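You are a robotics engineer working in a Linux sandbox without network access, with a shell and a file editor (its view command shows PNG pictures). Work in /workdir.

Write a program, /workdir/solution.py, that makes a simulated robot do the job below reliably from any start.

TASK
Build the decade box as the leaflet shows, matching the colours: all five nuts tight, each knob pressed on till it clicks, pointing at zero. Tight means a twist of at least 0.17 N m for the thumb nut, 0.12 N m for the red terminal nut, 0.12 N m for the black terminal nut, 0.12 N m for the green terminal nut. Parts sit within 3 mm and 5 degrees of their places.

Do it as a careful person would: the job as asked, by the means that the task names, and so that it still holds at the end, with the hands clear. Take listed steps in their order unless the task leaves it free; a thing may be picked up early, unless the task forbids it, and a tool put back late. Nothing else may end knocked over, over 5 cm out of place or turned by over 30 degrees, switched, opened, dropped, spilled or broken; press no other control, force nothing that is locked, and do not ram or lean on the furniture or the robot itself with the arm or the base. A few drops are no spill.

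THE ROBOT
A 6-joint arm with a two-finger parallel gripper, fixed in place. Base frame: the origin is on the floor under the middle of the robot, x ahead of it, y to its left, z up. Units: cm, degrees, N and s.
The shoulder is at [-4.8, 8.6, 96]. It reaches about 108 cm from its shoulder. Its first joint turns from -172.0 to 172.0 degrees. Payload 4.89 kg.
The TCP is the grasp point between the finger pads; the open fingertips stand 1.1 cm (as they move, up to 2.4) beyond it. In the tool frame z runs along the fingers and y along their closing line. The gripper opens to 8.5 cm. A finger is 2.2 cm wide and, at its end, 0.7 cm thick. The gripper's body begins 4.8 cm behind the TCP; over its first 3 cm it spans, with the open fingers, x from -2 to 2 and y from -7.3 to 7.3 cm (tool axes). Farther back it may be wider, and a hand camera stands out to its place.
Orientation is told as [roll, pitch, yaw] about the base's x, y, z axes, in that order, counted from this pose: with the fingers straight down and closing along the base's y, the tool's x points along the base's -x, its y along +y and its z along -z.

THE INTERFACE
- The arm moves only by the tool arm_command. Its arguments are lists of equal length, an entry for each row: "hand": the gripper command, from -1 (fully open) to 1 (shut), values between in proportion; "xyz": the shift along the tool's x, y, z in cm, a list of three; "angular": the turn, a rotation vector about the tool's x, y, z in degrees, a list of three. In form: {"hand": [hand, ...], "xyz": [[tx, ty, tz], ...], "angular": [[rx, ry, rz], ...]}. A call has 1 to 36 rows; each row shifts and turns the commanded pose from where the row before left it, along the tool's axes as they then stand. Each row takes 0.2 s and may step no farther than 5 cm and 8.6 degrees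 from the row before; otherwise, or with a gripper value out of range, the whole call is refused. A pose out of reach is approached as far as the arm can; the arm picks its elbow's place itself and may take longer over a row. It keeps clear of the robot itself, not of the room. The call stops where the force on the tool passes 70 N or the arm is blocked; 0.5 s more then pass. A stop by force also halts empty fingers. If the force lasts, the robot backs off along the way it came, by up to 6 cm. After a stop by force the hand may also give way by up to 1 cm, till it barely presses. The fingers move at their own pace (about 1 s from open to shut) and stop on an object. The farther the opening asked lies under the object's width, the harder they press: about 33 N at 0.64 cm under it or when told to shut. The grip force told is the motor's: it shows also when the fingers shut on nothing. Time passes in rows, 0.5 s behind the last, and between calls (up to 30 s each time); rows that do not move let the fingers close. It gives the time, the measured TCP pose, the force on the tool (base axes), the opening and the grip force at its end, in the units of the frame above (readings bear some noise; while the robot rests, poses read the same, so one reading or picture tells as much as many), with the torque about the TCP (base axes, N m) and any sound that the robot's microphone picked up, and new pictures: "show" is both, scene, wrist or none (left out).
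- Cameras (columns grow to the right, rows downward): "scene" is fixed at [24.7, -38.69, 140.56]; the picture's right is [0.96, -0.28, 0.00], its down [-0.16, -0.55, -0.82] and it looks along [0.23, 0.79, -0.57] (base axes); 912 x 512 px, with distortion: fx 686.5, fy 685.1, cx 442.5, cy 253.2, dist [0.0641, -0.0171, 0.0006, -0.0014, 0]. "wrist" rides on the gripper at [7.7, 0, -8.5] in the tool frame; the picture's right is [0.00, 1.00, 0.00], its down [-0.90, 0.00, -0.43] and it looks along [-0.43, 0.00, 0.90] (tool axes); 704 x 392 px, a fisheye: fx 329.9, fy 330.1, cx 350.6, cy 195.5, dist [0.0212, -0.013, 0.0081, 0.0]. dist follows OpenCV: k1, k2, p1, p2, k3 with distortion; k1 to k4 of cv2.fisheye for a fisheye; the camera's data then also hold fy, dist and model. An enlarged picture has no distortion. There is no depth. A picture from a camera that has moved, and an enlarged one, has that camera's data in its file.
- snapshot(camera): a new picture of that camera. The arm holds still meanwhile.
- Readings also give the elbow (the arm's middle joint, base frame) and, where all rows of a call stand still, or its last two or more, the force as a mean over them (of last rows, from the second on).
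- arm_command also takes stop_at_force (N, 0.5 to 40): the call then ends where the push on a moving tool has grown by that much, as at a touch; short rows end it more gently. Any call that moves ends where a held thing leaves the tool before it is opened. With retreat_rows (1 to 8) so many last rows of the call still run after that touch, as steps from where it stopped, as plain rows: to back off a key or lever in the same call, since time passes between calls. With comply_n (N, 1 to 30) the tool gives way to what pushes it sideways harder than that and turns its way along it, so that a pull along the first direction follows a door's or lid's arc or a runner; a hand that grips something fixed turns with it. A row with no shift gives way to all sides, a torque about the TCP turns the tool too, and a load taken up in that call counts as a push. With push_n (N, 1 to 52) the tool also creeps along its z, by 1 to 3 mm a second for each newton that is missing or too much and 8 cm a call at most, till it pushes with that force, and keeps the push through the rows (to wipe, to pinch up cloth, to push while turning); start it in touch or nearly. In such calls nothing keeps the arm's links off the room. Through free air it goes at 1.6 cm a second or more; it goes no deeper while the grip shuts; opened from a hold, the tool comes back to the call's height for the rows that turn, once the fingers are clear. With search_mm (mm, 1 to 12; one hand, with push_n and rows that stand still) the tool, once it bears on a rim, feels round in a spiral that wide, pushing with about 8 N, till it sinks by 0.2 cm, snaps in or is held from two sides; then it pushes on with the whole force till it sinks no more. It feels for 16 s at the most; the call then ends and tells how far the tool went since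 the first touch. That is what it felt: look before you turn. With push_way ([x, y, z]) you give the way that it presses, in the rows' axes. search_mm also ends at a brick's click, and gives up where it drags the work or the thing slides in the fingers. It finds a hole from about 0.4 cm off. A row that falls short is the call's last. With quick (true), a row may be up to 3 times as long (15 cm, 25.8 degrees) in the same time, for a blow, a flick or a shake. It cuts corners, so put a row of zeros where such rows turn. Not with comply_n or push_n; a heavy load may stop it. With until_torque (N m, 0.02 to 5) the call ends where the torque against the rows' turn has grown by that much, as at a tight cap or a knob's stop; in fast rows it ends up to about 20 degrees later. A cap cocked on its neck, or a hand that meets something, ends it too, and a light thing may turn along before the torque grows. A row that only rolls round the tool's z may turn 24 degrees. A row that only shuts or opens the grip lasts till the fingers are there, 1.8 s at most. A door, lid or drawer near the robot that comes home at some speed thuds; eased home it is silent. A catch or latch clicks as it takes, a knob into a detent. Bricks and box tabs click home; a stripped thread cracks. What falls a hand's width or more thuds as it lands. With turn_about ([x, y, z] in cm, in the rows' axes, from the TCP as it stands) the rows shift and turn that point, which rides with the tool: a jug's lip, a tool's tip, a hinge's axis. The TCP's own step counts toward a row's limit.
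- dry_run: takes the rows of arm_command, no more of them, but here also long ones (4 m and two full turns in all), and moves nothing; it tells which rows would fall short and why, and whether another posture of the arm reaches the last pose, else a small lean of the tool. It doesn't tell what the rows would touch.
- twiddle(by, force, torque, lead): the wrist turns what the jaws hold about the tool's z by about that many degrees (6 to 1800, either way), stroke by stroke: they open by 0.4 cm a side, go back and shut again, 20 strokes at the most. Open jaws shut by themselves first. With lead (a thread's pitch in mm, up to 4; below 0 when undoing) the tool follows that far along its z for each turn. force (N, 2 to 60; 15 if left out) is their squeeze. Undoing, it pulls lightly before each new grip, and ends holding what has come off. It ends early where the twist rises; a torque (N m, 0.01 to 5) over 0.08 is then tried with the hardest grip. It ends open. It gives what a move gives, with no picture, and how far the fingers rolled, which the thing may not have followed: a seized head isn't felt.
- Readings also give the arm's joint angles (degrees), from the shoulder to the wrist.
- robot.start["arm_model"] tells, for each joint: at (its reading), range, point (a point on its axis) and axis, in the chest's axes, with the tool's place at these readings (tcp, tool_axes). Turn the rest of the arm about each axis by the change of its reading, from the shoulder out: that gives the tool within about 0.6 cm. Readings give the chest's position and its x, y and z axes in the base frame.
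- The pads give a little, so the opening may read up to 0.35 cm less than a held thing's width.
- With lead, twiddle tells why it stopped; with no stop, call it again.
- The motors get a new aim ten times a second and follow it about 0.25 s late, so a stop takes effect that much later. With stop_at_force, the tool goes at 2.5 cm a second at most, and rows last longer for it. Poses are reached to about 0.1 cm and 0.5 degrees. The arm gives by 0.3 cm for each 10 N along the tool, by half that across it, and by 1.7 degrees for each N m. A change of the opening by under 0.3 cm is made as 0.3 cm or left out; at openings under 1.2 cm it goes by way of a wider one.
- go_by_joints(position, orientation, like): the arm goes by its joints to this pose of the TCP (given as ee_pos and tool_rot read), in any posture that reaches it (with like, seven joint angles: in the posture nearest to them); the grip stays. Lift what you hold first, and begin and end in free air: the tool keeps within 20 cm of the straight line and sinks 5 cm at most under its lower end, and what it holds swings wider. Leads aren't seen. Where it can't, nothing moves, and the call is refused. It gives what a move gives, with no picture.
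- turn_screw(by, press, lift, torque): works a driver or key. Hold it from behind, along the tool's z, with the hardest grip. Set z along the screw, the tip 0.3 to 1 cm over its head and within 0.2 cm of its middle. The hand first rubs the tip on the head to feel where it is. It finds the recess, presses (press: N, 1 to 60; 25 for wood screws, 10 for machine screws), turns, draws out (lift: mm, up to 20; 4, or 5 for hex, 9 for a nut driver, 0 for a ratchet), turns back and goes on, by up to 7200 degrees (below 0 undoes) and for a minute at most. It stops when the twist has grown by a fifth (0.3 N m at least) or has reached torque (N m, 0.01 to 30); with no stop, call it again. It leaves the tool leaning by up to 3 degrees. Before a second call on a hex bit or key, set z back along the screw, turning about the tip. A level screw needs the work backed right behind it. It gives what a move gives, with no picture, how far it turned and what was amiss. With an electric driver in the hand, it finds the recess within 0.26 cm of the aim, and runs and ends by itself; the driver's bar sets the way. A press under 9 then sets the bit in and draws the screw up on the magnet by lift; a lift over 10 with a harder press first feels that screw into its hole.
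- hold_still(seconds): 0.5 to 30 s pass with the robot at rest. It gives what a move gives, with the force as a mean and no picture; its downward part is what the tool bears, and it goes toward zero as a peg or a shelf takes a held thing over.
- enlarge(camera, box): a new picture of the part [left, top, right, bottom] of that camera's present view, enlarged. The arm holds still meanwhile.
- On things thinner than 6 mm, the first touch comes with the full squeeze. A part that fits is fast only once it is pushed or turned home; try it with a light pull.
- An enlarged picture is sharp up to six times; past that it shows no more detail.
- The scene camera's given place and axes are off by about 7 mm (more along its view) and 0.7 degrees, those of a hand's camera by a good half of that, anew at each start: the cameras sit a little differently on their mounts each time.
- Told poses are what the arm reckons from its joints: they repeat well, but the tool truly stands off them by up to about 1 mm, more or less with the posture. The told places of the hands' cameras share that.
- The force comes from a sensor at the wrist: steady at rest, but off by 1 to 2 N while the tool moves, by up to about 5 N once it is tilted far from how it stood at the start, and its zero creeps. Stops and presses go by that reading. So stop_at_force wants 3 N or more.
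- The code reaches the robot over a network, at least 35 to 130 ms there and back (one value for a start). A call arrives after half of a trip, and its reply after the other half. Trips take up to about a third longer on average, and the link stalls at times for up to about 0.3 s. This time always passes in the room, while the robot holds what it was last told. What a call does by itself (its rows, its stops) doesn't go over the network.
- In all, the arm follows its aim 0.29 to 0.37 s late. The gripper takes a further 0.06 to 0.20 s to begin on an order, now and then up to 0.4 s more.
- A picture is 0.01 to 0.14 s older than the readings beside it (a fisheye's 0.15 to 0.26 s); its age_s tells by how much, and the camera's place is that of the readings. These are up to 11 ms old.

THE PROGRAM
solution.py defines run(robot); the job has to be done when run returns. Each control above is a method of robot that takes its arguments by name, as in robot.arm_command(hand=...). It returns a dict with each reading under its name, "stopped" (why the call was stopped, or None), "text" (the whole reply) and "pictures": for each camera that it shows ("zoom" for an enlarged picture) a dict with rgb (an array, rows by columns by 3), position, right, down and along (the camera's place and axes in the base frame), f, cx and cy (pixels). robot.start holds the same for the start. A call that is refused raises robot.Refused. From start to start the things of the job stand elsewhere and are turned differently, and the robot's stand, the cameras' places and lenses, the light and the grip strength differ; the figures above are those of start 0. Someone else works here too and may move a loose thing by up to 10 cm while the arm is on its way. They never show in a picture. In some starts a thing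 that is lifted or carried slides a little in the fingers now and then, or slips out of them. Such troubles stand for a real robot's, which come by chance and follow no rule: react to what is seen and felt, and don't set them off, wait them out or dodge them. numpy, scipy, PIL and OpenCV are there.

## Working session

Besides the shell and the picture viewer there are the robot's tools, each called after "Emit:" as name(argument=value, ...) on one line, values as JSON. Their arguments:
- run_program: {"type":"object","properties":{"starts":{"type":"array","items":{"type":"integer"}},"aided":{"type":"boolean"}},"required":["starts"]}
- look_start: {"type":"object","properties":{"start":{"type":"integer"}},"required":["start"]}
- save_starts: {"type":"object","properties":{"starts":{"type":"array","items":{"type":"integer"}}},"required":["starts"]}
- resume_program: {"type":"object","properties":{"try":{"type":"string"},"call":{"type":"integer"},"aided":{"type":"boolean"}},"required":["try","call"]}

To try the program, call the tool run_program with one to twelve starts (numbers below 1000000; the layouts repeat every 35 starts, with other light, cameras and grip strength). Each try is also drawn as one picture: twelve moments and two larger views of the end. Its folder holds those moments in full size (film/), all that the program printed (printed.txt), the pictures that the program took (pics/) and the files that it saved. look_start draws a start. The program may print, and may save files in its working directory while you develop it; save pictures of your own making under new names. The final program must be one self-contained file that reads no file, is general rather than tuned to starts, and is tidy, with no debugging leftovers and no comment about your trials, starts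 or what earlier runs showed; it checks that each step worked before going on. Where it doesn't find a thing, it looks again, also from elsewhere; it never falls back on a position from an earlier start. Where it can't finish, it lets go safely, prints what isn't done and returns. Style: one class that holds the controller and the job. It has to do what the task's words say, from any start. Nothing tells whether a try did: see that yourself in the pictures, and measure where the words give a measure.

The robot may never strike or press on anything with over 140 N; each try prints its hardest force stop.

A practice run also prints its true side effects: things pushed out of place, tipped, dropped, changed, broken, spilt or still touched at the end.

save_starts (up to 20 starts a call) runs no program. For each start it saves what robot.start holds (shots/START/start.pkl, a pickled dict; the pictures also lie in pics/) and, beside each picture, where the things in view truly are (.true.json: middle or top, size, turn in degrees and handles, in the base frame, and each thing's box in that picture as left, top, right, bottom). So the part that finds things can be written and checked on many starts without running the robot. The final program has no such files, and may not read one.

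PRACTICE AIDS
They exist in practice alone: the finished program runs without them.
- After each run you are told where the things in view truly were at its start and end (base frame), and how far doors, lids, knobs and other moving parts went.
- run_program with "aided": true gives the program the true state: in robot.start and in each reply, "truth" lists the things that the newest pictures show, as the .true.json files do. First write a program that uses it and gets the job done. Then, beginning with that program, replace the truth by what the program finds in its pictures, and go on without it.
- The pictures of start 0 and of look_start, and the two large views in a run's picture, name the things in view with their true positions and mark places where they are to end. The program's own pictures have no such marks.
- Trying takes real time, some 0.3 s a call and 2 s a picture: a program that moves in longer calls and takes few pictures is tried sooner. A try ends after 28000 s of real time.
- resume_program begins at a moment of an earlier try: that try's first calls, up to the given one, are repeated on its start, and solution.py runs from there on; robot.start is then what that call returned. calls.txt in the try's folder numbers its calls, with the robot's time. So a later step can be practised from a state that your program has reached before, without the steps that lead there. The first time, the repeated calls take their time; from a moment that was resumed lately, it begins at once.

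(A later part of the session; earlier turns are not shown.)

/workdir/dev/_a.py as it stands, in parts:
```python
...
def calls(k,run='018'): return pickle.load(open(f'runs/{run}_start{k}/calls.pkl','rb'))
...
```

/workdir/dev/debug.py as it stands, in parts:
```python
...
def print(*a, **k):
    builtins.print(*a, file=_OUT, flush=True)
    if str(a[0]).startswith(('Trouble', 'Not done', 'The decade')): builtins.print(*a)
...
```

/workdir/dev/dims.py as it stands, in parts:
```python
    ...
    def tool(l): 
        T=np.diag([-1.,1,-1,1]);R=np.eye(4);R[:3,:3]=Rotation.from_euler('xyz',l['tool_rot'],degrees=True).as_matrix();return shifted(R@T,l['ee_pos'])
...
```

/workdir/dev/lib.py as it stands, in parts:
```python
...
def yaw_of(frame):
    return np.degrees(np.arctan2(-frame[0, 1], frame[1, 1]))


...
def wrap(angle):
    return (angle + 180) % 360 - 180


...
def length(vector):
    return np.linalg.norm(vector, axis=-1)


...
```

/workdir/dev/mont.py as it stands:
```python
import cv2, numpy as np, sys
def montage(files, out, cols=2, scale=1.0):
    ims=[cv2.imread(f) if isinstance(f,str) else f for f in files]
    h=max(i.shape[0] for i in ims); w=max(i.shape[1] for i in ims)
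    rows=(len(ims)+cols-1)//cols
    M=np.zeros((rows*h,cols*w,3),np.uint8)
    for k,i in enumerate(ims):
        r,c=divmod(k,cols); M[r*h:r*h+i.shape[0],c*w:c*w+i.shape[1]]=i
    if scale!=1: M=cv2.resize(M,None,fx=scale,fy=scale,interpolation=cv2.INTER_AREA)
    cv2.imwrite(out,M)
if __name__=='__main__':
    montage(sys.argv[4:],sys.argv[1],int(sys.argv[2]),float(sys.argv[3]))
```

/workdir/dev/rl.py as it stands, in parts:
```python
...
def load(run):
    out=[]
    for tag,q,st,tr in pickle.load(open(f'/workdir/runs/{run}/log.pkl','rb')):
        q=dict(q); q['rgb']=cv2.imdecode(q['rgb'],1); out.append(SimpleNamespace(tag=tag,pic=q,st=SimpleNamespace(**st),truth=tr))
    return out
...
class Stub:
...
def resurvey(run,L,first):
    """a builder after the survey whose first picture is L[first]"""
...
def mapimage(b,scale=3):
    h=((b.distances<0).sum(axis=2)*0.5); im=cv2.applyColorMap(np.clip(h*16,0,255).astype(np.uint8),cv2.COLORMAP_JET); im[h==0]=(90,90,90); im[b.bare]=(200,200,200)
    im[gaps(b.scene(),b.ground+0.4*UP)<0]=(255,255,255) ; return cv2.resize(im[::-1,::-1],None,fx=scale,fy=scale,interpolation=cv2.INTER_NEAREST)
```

```bash
cd /workdir && for k in 0 1 2 3 4 5 6 7 15 16 19; do echo "== $k $(grep -m1 '^    held' runs/018_start$k/debug.txt | sed 's/.* g //')"; grep -h twiddle runs/018_start$k/debug.txt | sed -E 's/.* t ([0-9.]+) .* g [0-9.]+ +([-0-9.]+)/\2/; s/the twist at the wrist rose to the torque asked for/OK/' | cut -c1-70 | tr '\n' ';'; echo; done; sed -n '/install green terminal nut t/,/Trouble/p' runs/018_start0/debug.txt | head -48 | cut -c1-140 | grep -v TRUE
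```

```text
== 0 32.9
10.0 OK;10.0 OK;10.0 OK;9.0 OK;360.0 ;360.0 ;360.0 ;360.0 ;
== 1 24.6
262.0 OK;1.0 OK;38.0 OK;9.0 OK;47.0 OK;
== 2 39.8
9.0 OK;0.0 OK;
== 3 28.7
0.0 OK;8.0 OK;9.0 OK;8.0 OK;9.0 OK;
== 4 28.8
0.0 OK;8.0 OK;8.0 OK;9.0 OK;0.0 OK;
== 5 29.7
38.0 OK;10.0 OK;1.0 OK;10.0 OK;10.0 OK;
== 6 21.4
131.0 OK;168.0 OK;0.0 OK;59.0 OK;8.0 OK;
== 7 21.8
306.0 OK;360.0 ;16.0 OK;47.0 OK;48.0 OK;1.0 OK;
== 15 27.9
44.0 OK;251.0 OK;37.0 OK;9.0 OK;9.0 OK;
== 16 23.6
0.0 OK;20.0 OK;46.0 OK;40.0 OK;20.0 OK;
== 19 31.9
0.0 OK;9.0 OK;9.0 OK;9.0 OK;9.0 OK;
install green terminal nut t 807.8 #359
  pick green terminal nut t 807.8 #359
    grasp [54.01  15.825 77.189] yaw -80 lean 0 crowd 0.00 stretch 39.1 roll 83 0.1s
      fit measure_loose 99 [0.018 0.014 0.   ] [0. 0. 0.] share 0.89 126
    held [-0.004 -0.     3.058] w 1.79 g 32.8
  lower_onto green terminal nut t 818.1 #364
      fit measure_case 100 [-0.008 -0.009  0.   ] [ 0.    0.   -0.09] share 0.93 434
      fit measure_case 101 [-0.107  0.001  0.   ] [ 0.  0. -0.] share 1.00 52
      fit measure_load 102 [0.015 0.099 0.   ] [ 0. -0.  0.] share 0.78 95
      fit measure_load 102 [ 0.02   0.036 -0.078] [-0.07  0.16  0.  ] share 0.82 98
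      think [62.704 34.105 83.272] yaw 31.0 tilt 0.3
    settled [-0.019 -0.014 -0.05 ] [-0.12  0.08  0.09] t 825.0
    #371 arm_command t 827.0 [61.48, 35.36, 83.45] [-0.1, -0.2, -49.1] F [-0.1, 0.6, 0.8] Tz 0.0 w 1.79 g 32.5   stopped in row 7: the force
    foot [ 0.011 -0.029  6.33 ]
  run_down green terminal nut t 827.0 #371
    #372 arm_command t 828.6 [61.48, 35.36, 83.45] [-0.1, -0.2, -49.1] F [1.1, -0.1, 1.1] Tz -0.01 w 2.46 g 0.0   
    #373 arm_command t 829.8 [61.5, 35.36, 83.56] [-0.1, -0.2, -49.1] F [0.4, -0.2, 0.6] Tz 0.01 w 2.46 g 0.1   
    #374 arm_command t 834.7 [61.52, 35.4, 83.56] [0.2, -0.2, -177.3] F [0.6, -2.9, 1.1] Tz -0.04 w 1.76 g 33.3   
    #375 arm_command t 836.6 [61.48, 35.35, 83.55] [0.0, -0.1, 96.2] F [0.6, -0.6, 0.3] Tz -0.01 w 1.76 g 33.1   stopped in row 5: the torqu
  tighten green terminal nut t 836.6 #375
    #376 twiddle t 856.3 [61.44, 35.36, 83.47] [0.2, -0.1, -83.9] F [0.9, -0.2, 0.7] Tz 0.01 w 2.77 g 0.1  360.0 
    #377 twiddle t 883.9 [61.42, 35.4, 83.42] [0.2, 0.1, -83.8] F [0.9, -0.3, 0.5] Tz -0.01 w 2.77 g 0.1  360.0 
    #378 twiddle t 911.4 [61.45, 35.4, 83.4] [0.0, -0.4, -83.9] F [0.7, -0.4, 0.5] Tz 0.03 w 2.77 g 0.2  360.0 
    #379 twiddle t 938.5 [61.46, 35.36, 83.37] [-0.3, -0.5, -83.9] F [1.0, -0.2, 0.4] Tz 0.01 w 2.77 g 0.0  360.0 
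Trouble: the green terminal nut didn't come tight.
install green terminal nut t 958.0 #387
      fit measure_case 109 [-0.194  0.092  0.   ] [0.   0.   0.17] share 0.72 480
      fit confirm 110 [0.059 0.013 0.089] [0. 0. 0.] share 0.87 92
install red knob t 958.0 #389
  pick red knob t 958.0 #389
    grasp [53.912 63.989 76.958] yaw -50 lean 0 crowd 0.00 stretch 69.0 roll 94 0.2s
      fit measure_loose 111 [0.053 0.009 0.   ] [0.   0.   4.69] share 0.97 195
      fit measure_loose 111 [ 0.054 -0.005  0.   ] [  0.    0.  -10.2] share 0.97 194
      fit measure_loose 111 [ 0.05  -0.018  0.   ] [ 0.    0.   -3.43] share 0.83 191
      fit measure_loose 111 [ 0.044 -0.031  0.   ] [0. 0. 1.] share 0.83 193
      fit measure_loose 111 [ 0.035 -0.041  0.   ] [0.   0.   2.99] share 0.84 193
      fit measure_loose 111 [ 0.023 -0.049  0.   ] [0.   0.   2.23] share 0.83 193
      fit measure_loose 111 [ 0.008 -0.053  0.   ] [0.   0.   0.19] share 0.83 195
      fit measure_loose 111 [-0.005 -0.053  0.   ] [ 0.    0.   -2.13] share 0.83 194
      fit measure_loose 111 [-0.019 -0.05   0.   ] [0.   0.   0.64] share 0.84 194
      fit measure_loose 111 [-0.031 -0.043  0.   ] [ 0.    0.   -2.83] share 0.83 194
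      fit measure_loose 111 [-0.041 -0.035  0.   ] [ 0.    0.   -0.67] share 0.83 193
      fit measure_loose 111 [-0.049 -0.021  0.   ] [ 0.    0.   -2.08] share 0.84 191
      fit measure_loose 111 [-0.053 -0.01   0.   ] [ 0.    0.   -0.08] share 0.82 190
      fit measure_loose 111 [-0.053  0.005  0.   ] [ 0.    0.   -0.46] share 0.82 194
```

```bash
cd /workdir && cat > dev/tight.py <<'EOF'
from rl import *
import glob
for run in sys.argv[1:]:
    L=load(run); C=pickle.load(open(f'runs/{run}/calls.pkl','rb')); out=[]
    for i,e in enumerate(L):
        if e.tag!='measure_load' or 'nut' not in e.st.load: continue
        def near(e2,P):
            c=[t for t in e2.truth or [] if 'nut' in t['name'] and length(np.array(t['centre'][:2])-P[:2])<1.2]
            return c[0] if c else None
        P=(e.st.tool@e.st.held)[:3,3]; t0=near(e,P)
        j=next((j for j in range(i+1,len(L)) if L[j].tag in('confirm','measure_load')),None)
        if j is None or L[j].tag!='confirm': continue
        Q=L[j].st.tool[:3,3]; t1=next((near(x,Q) for x in L[j-2:j+8] if x.st.time>=L[j].st.time and near(x,Q)),None)
        if t0 is None:
            k=max(k for k in range(i) if L[k].tag=='measure_loose'); t0=near(L[k],L[k].st.tool[:3,3])
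            if t0: t0=dict(t0,yaw=t0['yaw']+yaw_of(e.st.tool)-yaw_of(L[k].st.tool))
        cs=[c for c in C if 'time' in c[4] and e.st.time<c[4]['time']<=L[j].st.time]
        tw=[c[4]['fingers rolled'] for c in cs if c[1]=='twiddle']; own=[c for c in cs if c[2]=='run_down' and 'until_torque' in c[3]]
        out.append('%s %s n%d %s'%(e.st.load[:7],'%.0f'%wrap(t0['yaw']-t1['yaw']) if t0 and t1 else '?',len(own),[int(x) for x in tw]))
    print(run,'g',next(c[4]['grip_force'] for c in C if c[4].get('grip_force',0)>10),' | '.join(out))
EOF
python3 dev/tight.py $(for k in 0 1 2 3 4 5 6 7 15 16 19; do echo 018_start$k; done); sed -n '/install brass thumb nut t/,/install brass/p' runs/018_start7/debug.txt | grep "#" | cut -c1-150 | tail -22
```

```text
018_start0 g 32.9 brass t 19 n7 [10] | brass t 23 n7 [10] | red ter 17 n7 [10] | black t 22 n7 [9] | green t ? n1 [360, 360, 360, 360]
018_start1 g 24.6 brass t 21 n7 [262] | brass t 22 n7 [1] | red ter 19 n7 [38] | black t 20 n7 [9] | green t 17 n7 [47]
018_start2 g 39.8 brass t 14 n7 [9] | brass t 21 n7 [0]
018_start3 g 28.7 brass t 15 n7 [0] | brass t 22 n7 [8] | red ter 20 n7 [9] | black t 15 n7 [8] | green t 16 n7 [9]
018_start4 g 28.8 brass t 19 n7 [0] | brass t 25 n7 [8] | red ter 16 n7 [8] | black t 17 n7 [9] | green t 19 n7 [0]
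018_start5 g 29.7 brass t 19 n7 [38] | brass t 18 n7 [10] | red ter 19 n7 [1] | black t 16 n7 [10] | green t 16 n7 [10]
018_start6 g 21.4 brass t 18 n7 [131] | brass t 18 n7 [168] | red ter 18 n7 [0] | black t 18 n7 [59] | green t 18 n7 [8]
018_start7 g 21.8 brass t 78 n7 [306] | brass t 25 n7 [360, 16] | red ter 19 n7 [47] | black t 18 n7 [48] | green t 19 n7 [1]
018_start15 g 27.9 brass t 19 n7 [44] | brass t 76 n7 [251] | red ter 20 n7 [37] | black t 17 n7 [9] | green t 19 n7 [9]
018_start16 g 22.5 brass t 18 n7 [0] | brass t 22 n7 [20] | red ter 19 n7 [46] | black t 21 n7 [40] | green t 17 n7 [20]
018_start19 g 31.9 brass t 78 n7 [0] | brass t 83 n7 [9] | red ter 21 n7 [9] | black t 62 n7 [9] | green t 24 n7 [9]
    #136 arm_command t 262.7 [76.19, -16.69, 82.5] [0.1, 0.0, -62.8] F [-0.3, -0.4, 0.3] Tz 0.01 w 2.41 g 21.7   stopped in row 7: the force on the to
    #138 arm_command t 266.4 [76.1, -16.61, 82.36] [0.0, -0.1, -62.8] F [-1.3, -2.1, -0.6] Tz -0.02 w 2.35 g 21.7   stopped in row 7: the force on the
  run_down brass thumb nut t 266.4 #138
    #139 arm_command t 267.6 [76.13, -16.59, 82.55] [0.0, -0.1, -62.8] F [0.4, -0.4, 0.6] Tz 0.0 w 3.09 g 0.1   
    #140 arm_command t 268.7 [76.13, -16.6, 82.55] [0.0, -0.1, -62.8] F [0.1, -0.5, 0.4] Tz -0.01 w 3.09 g 0.0   
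    #141 arm_command t 273.6 [76.06, -16.56, 82.4] [0.1, 0.1, 138.2] F [0.3, 0.0, 0.8] Tz 0.01 w 2.35 g 21.7   
    #142 arm_command t 277.9 [75.97, -16.64, 82.33] [0.1, -0.3, 173.8] F [-0.4, -2.0, 0.7] Tz 0.02 w 2.35 g 21.6   
    #143 arm_command t 283.0 [76.01, -16.59, 82.38] [0.2, -0.2, 137.8] F [-0.8, -0.9, 0.5] Tz 0.02 w 2.41 g 22.0   
    #144 arm_command t 286.5 [75.99, -16.64, 82.32] [0.1, -0.3, 173.9] F [-0.5, -3.1, 0.8] Tz 0.02 w 2.41 g 21.8   
    #145 arm_command t 291.6 [76.01, -16.59, 82.33] [0.3, -0.2, 138.0] F [0.9, 0.4, 0.7] Tz 0.03 w 2.41 g 21.9   
    #146 arm_command t 295.1 [76.0, -16.65, 82.27] [0.1, -0.3, 174.0] F [-0.8, -3.0, 0.8] Tz 0.02 w 2.35 g 21.5   
    #147 arm_command t 300.2 [76.02, -16.61, 82.3] [0.0, -0.1, 138.1] F [0.5, -0.7, 0.8] Tz 0.02 w 2.35 g 21.7   
    #148 arm_command t 304.5 [76.0, -16.64, 82.22] [0.2, -0.1, 173.8] F [0.5, -3.3, 1.2] Tz 0.04 w 2.35 g 22.2   
    #149 arm_command t 309.8 [76.03, -16.61, 82.22] [0.2, -0.3, 138.3] F [-1.1, -1.5, 1.2] Tz 0.03 w 2.41 g 22.1   
    #150 arm_command t 313.8 [76.02, -16.64, 82.13] [0.1, -0.1, 173.7] F [-0.8, -3.0, 0.9] Tz 0.05 w 2.41 g 21.9   
    #151 arm_command t 318.9 [76.04, -16.6, 82.14] [0.1, -0.2, 138.2] F [-0.7, -0.9, 1.1] Tz 0.03 w 2.35 g 22.1   
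    #152 arm_command t 322.8 [76.0, -16.64, 82.06] [0.1, -0.3, 173.7] F [-0.6, -3.2, 1.0] Tz 0.03 w 2.35 g 21.7   
    #153 arm_command t 327.9 [76.05, -16.62, 82.07] [0.2, -0.3, 138.0] F [-0.8, -0.8, 0.9] Tz 0.04 w 2.41 g 21.2   
    #154 arm_command t 331.3 [76.1, -16.66, 82.05] [0.1, -0.3, -148.3] F [0.1, -0.9, 0.9] Tz -0.15 w 2.35 g 21.5   stopped in row 14: the torque grew 
  tighten brass thumb nut t 331.3 #154
    #155 twiddle t 390.1 [76.09, -16.7, 82.09] [0.4, -0.2, 100.8] F [0.9, -0.2, 0.9] Tz 0.02 w 3.57 g 0.0  306.0 the twist at the wrist rose to the to
install brass thumb nut t 392.7 #160
```

```bash
cd /workdir && sed -n '/install green deck t/,/Trouble/p' runs/018_start3/debug.txt | grep -v "fit measure_loose" | head -32 | cut -c1-150; echo; for k in 2 10; do grep -B7 -A12 -m2 "slipped\|shifted" runs/018_start$k/debug.txt | grep -v "fit measure_loose\|   case" | cut -c1-210; done
```

```text
install green deck t 143.3 #62
  pick green deck t 143.3 #62
    grasp [68.135 79.192 79.092] yaw 60 lean 30 crowd 0.00 stretch 78.9 roll -16 0.1s
      TRUE green switch deck [68.6, 79.8, 76.7] -2.0 0 [74.0, 79.3]
    grasp [68.129 79.341 79.092] yaw 60 lean 30 crowd 0.00 stretch 79.0 roll -16 0.1s
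      TRUE green switch deck [68.6, 79.8, 76.7] -2.0 0 [74.0, 79.3]
    held [1.89  0.    4.782] w 2.2 g 28.5
  put_down  t 156.0 #69
    #72 arm_command t 166.7 [46.94, 69.8, 79.14] [-0.5, -30.3, 63.4] F [0.7, 0.0, 0.3] Tz 0.07 w 2.2 g 29.0   stopped in row 12: the force on the tool
  pick green deck t 169.7 #74
    grasp [47.237 70.48  78.866] yaw 60 lean 0 crowd 0.00 stretch 70.9 roll -10 0.3s
      TRUE green switch deck [47.4, 70.3, 76.7] 1.0 0 [74.0, 79.3]
    grasp [47.373 70.588 78.866] yaw -50 lean 0 crowd 0.00 stretch 71.1 roll 100 0.3s
      TRUE green switch deck [47.4, 70.3, 76.7] 1.0 0 [74.0, 79.3]
    held [0.026 0.    4.882] w 2.16 g 28.8
  lower_onto green deck t 183.3 #81
      fit measure_case 34 [0.038 0.05  0.   ] [ 0.    0.   -0.02] share 0.67 761
      fit measure_load 35 [-0.054  0.068  0.002] [ 0.66 -0.3   3.9 ] share 0.81 162
      fit measure_load 35 [-0.048  0.074  0.003] [ 0.75 -0.41  3.37] share 0.81 160
      TRUE green switch deck [65.0, 60.6, 84.8] 97.0 0 [82.2, 87.5]
      think [64.884 60.475 84.861] yaw 101.2 tilt 0.5
    settled [-0.028 -0.004  0.032] [-0.13  0.1   0.1 ] t 191.6
    #87 arm_command t 193.2 [63.15, 59.07, 80.12] [-0.7, -0.6, 42.7] F [0.3, -0.8, 0.7] Tz 0.01 w 2.16 g 28.3   stopped in row 5: the force on the too
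    settled [ 0.003 -0.006  0.003] [-0.13  0.1   0.1 ] t 194.8
    #89 arm_command t 196.6 [63.06, 58.98, 80.09] [-0.7, -0.6, 42.7] F [0.1, -0.4, 0.6] Tz 0.01 w 2.16 g 29.2   stopped in row 6: the force on the too
    settled [ 0.006  0.03  -0.01 ] [-0.13  0.1   0.1 ] t 200.0
    #92 arm_command t 201.6 [63.22, 59.2, 80.14] [-0.6, -0.6, 42.7] F [0.2, -0.5, 0.7] Tz 0.01 w 2.16 g 28.8   stopped in row 5: the force on the tool
    settled [ 0.001 -0.006 -0.008] [ 0.07 -0.36 -0.4 ] t 208.3
    #97 arm_command t 210.1 [63.12, 59.19, 80.13] [-0.7, -0.6, 42.7] F [-0.2, -0.5, 0.4] Tz 0.02 w 2.16 g 28.8   stopped in row 6: the force on the to
    settled [-0.016  0.026  0.04 ] [-0.13  0.1   0.1 ] t 213.5
    #100 arm_command t 215.1 [63.21, 58.99, 80.13] [-0.7, -0.6, 42.7] F [0.5, -1.0, 0.4] Tz 0.02 w 2.16 g 28.6   stopped in row 6: the force on the to
      fit measure_case 36 [-0.033 -0.019  0.   ] [ 0.    0.   -0.06] share 0.70 722

  pick white panel t 214.9 #116
    grasp [54.411 46.154 78.209] yaw 179 lean 0 crowd 0.00 stretch 55.9 roll -147 0.0s
    held [-0.638 10.104  2.908] w 0.59 g 38.8
  lower_onto white panel t 226.3 #121
      fit measure_load 39 [ 0.026  0.113 -0.076] [-3.09 -0.56 -0.45] share 0.21 561
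      fit measure_load 39 [ 0.056  0.091 -0.633] [-6.24 -2.9   1.01] share 0.40 584
Trouble: the white panel has shifted in the fingers.
  put_down  t 234.2 #123
    #126 arm_command t 247.2 [54.43, 46.54, 78.9] [0.2, 0.3, 179.9] F [0.0, -0.4, -1.5] Tz 0.0 w 0.59 g 39.3   stopped in row 9: the force on the tool changed by as much as was asked
  survey  t 252.8 #130
install white panel t 271.4 #136
    grasp [54.49  46.233 78.209] yaw 180 lean 0 crowd 0.00 stretch 56.0 roll -148 0.0s
      fit measure_case 46 [ 0.163 -0.061  0.   ] [0.   0.   0.27] share 0.67 446
  pick white panel t 284.1 #138
    grasp [54.49  46.233 78.209] yaw 180 lean 0 crowd 0.00 stretch 56.0 roll -148 0.0s
    held [-0.551 10.128  2.88 ] w 0.59 g 39.5
  lower_onto white panel t 296.9 #143
--
  pick red terminal nut t 661.5 #305
    grasp [49.814 11.669 77.076] yaw -70 lean 0 crowd 0.00 stretch 33.7 roll 68 0.1s
      TRUE red terminal nut [50.0, 11.9, 75.0] -103.0 0 [74.0, 76.1]
    held [ 0.015 -0.     3.11 ] w 1.76 g 39.8
  lower_onto red terminal nut t 672.8 #310
    #311 arm_command t 674.5 [49.94, 11.89, 85.28] [0.5, -0.1, -69.9] F [-0.9, 0.4, -0.7] Tz -0.02 w 0.0 g 24.5   stopped in row 6: the held thing left the tool; the commanded pose is now the measured one
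Trouble: the red terminal nut slipped out of the fingers.
  survey  t 676.9 #313
      TRUE red terminal nut [50.7, 10.0, 74.9] -161.0 90 [73.7, 76.2]
install red terminal nut t 695.5 #319
  pick red terminal nut t 695.5 #319
Trouble: the red terminal nut wasn't found.
Trouble: -1.1600000000000001 is not a number from -1 to 1.
Trouble: -1.1600000000000001 is not a number from -1 to 1.
Trouble: -1.1600000000000001 is not a number from -1 to 1.
      TRUE red switch deck [87.5, 25.5, 76.7] -60.0 0 [74.0, 79.3]
    grasp [87.804 25.742 78.883] yaw 30 lean 0 crowd 0.00 stretch 75.0 roll -22 0.1s
      TRUE red switch deck [87.5, 25.5, 76.7] -60.0 0 [74.0, 79.3]
    held [0.03  0.    4.885] w 2.2 g 29.9
  lower_onto red deck t 87.5 #34
    #35 arm_command t 90.0 [86.39, 32.35, 87.15] [0.0, -0.1, 21.3] F [-0.4, 0.4, -0.4] Tz 0.0 w 0.0 g 21.4   stopped in row 9: the held thing left the tool; the commanded pose is now the measured one
Trouble: the red deck slipped out of the fingers.
  survey  t 92.6 #37
      TRUE red switch deck [89.9, 21.4, 75.4] 118.0 92 [73.9, 77.0]
install red deck t 110.7 #43
  pick red deck t 110.7 #43
Trouble: the red deck wasn't found.
Trouble: -1.1576470588235295 is not a number from -1 to 1.
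Trouble: -1.1576470588235295 is not a number from -1 to 1.
Trouble: -1.1576470588235295 is not a number from -1 to 1.
```

```bash
cd /workdir && cat > dev/_a.py <<'EOF'
from rl import *
run='018_start4'; L=load(run); S=[i for i,e in enumerate(L) if e.tag=='survey' and L[i-1].tag!='survey']; print(S)
b=resurvey(run,L,5); m1=mapimage(b,3)
ims=[e.pic['rgb'][...,::-1] for e in (L[5],L[6],L[128])]+[m1]
montage(ims,'view/a.png',2,1)
for e in L[5:7]: print(e.pic['position'])
EOF
python3 dev/_a.py; grep -A3 "pick blue knob" runs/018_start4/debug.txt | grep grasp; grep "#" runs/018_start4/debug.txt | tail -12 | grep arm_ | cut -c1-130
```

```text
[5, 59, 130, 138, 148, 156]
[ 41.07  74.44 112.5 ]
[ 54.31  64.99 112.6 ]
    grasp [66.205 81.85  76.955] yaw -160 lean 50 crowd 5.47 stretch 79.4 roll -158 0.1s
    grasp [66.173 81.877 76.955] yaw -160 lean 50 crowd 5.47 stretch 79.4 roll -158 0.1s
    grasp [66.165 81.783 76.955] yaw -160 lean 50 crowd 5.53 stretch 79.3 roll -158 0.1s
    grasp [66.205 81.796 76.955] yaw -160 lean 50 crowd 5.70 stretch 79.4 roll -158 0.1s
    grasp [66.175 81.845 76.955] yaw -160 lean 50 crowd 2.75 stretch 79.4 roll -158 0.1s
    #492 arm_command t 1165.5 [66.29, 81.81, 82.72] [0.0, 49.9, -160.2] F [0.1, -0.4, 0.0] Tz -0.01 w 3.72 g 0.1   stopped in row 
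    #505 arm_command t 1205.4 [66.36, 81.78, 82.83] [0.1, 49.9, -159.9] F [0.5, -0.7, -0.1] Tz 0.04 w 3.68 g 0.0   stopped in row 
    #520 arm_command t 1252.1 [66.22, 81.88, 82.66] [-0.1, 49.9, -160.3] F [-2.9, -1.5, 0.2] Tz -0.01 w 3.72 g 0.4   stopped in ro
```

View /workdir/view/a.png

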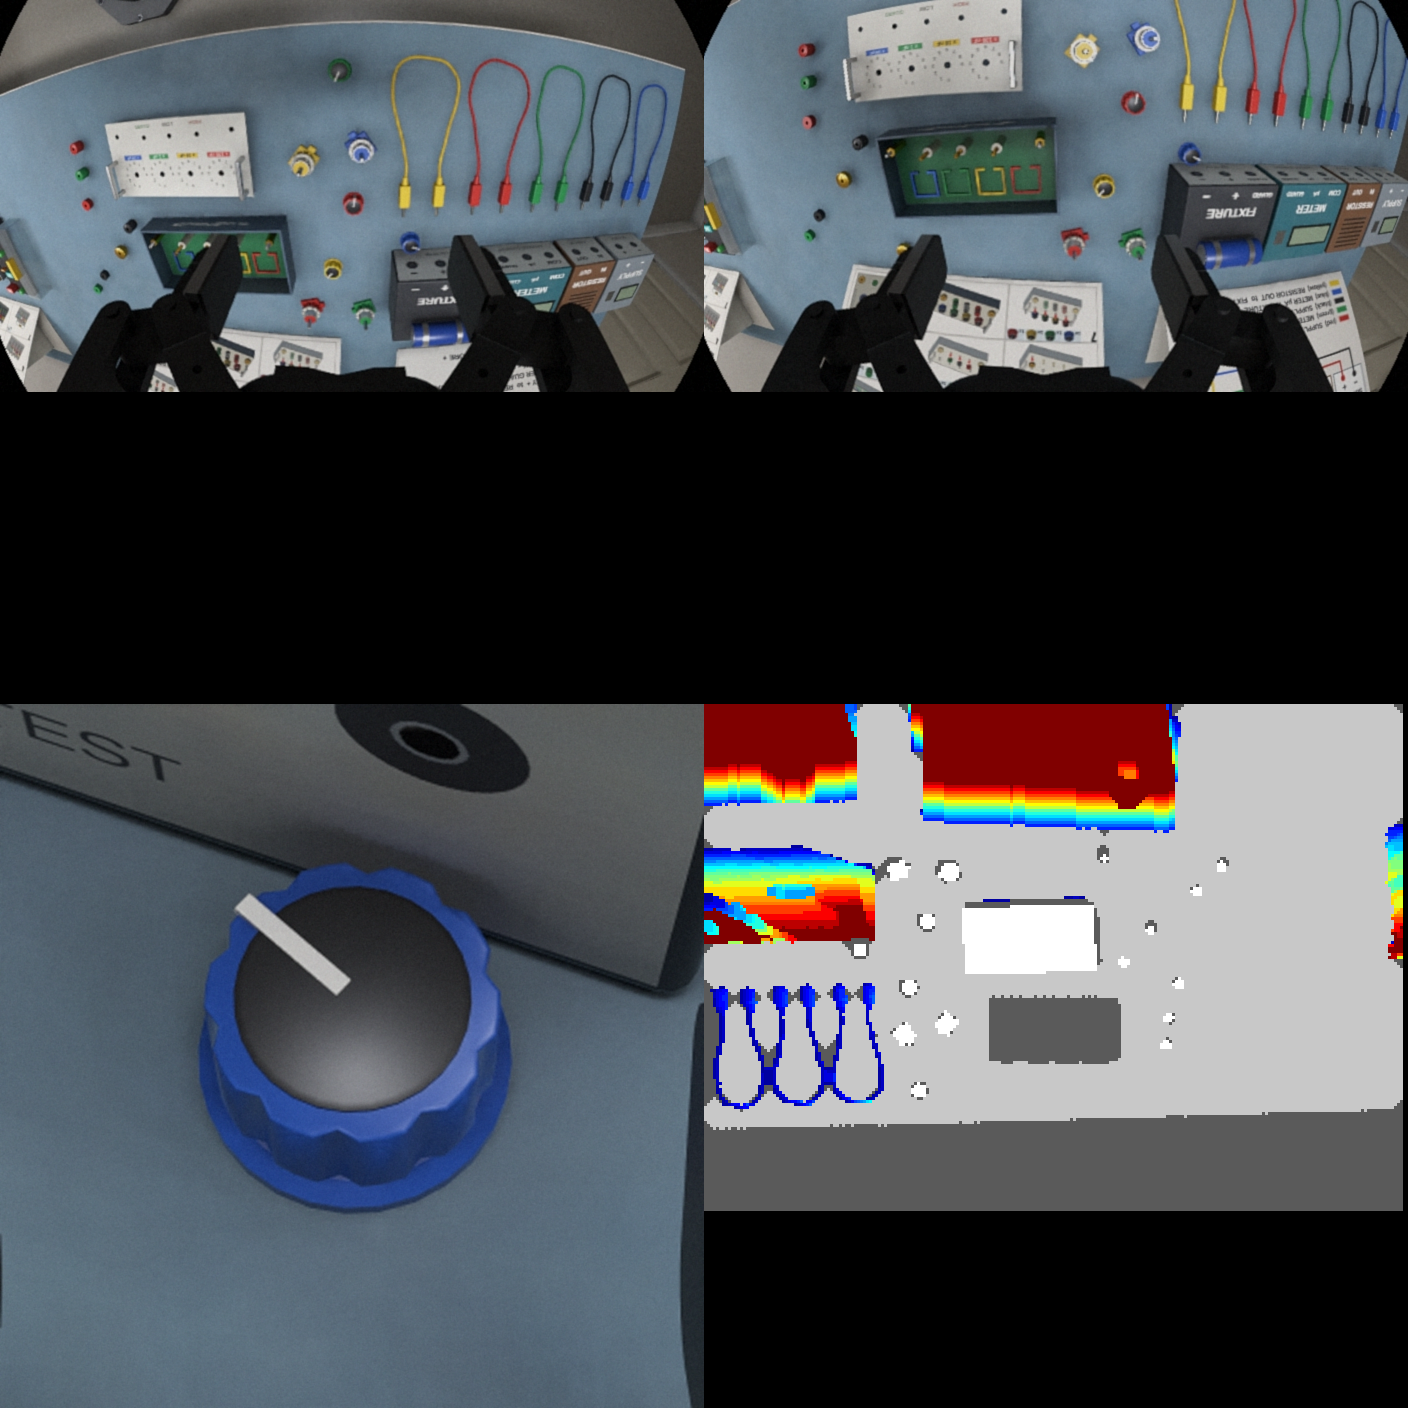

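```bash
cd /workdir && cat > dev/_a.py <<'EOF'
from rl import *
seen={}
for k in (4,16,3,5,19,7):
    L=load(f'018_start{k}')
    for e in L[:11]:
        for t in e.truth or []:
            if not any(x in t['name'] for x in('deck','knob','nut','collar','dial panel','steel case')): seen.setdefault(t['name'],{})[k]=t
for n,d in seen.items(): t=next(iter(d.values())); print(n,t.get('size'),t['foot_top_z'],{k:(t['centre'][:2],t['yaw']) for k,t in list(d.items())[:2]})
print(t.keys())
s=Stub(16).start; print(s['arm_model'])
C=pickle.load(open('runs/018_start16/calls.pkl','rb'))
for c in C:
    if c[0] in (19,20,21): print(c[4]['ee_pos'],c[4]['joint angles'],c[4]['elbow'],c[4]['text'][:0], [k for k in c[4] if k not in ('ee_pos','text')] if c[0]==21 else '')
print(C[20][4]['text'])
EOF
python3 dev/_a.py | cut -c1-900
```

```text
dict_keys(['name', 'centre', 'size', 'yaw', 'tilt', 'foot_top_z'])
{'at': [41.18, 7.2, 0.0, 101.01, 108.26, 90.04, 41.1], 'range': [[-170.0, 170.0], [-95.0, 112.0], [0.0, 0.0], [2.0, 164.0], [-66.0, 273.0], [-170.0, 170.0], [-175.0, 175.0]], 'point': [[6.0, 0.0, 0.0], [-3.09, 10.39, 0.0], [-3.09, 10.39, 0.0], [9.55, 4.04, 42.16], [37.58, 28.55, 29.92], [29.22, 38.11, 29.92], [36.76, 44.69, 19.93]], 'axis': [[0.0, 0.0, 1.0], [-0.6584, 0.7527, 0.0], [0.0, 0.0, 0.0], [-0.6584, 0.7527, 0.0], [0.6584, -0.7527, 0.0], [-0.7527, -0.6584, -0.0009], [0.0011, 0.0001, -1.0]], 'slides': [False, False, False, False, False, False, False], 'tcp': [36.77, 44.7, 5.72], 'tool_axes': [[-1.0, -0.0013, -0.0011], [-0.0013, 1.0, 0.0001], [0.0011, 0.0001, -1.0]]}Traceback (most recent call last):
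  File "/workdir/dev/_a.py", line 13, in <module>
    if c[0] in (19,20,21): print(c[4]['ee_pos'],c[4]['joint angles'],c[4]['elbow'],c[4]['text'][:0], [k for k in c[4] if k not in ('ee_pos','text')] if c[0]==21 else '')
                                 ~~~~^^^^^^^^^^
KeyError: 'ee_pos'
```

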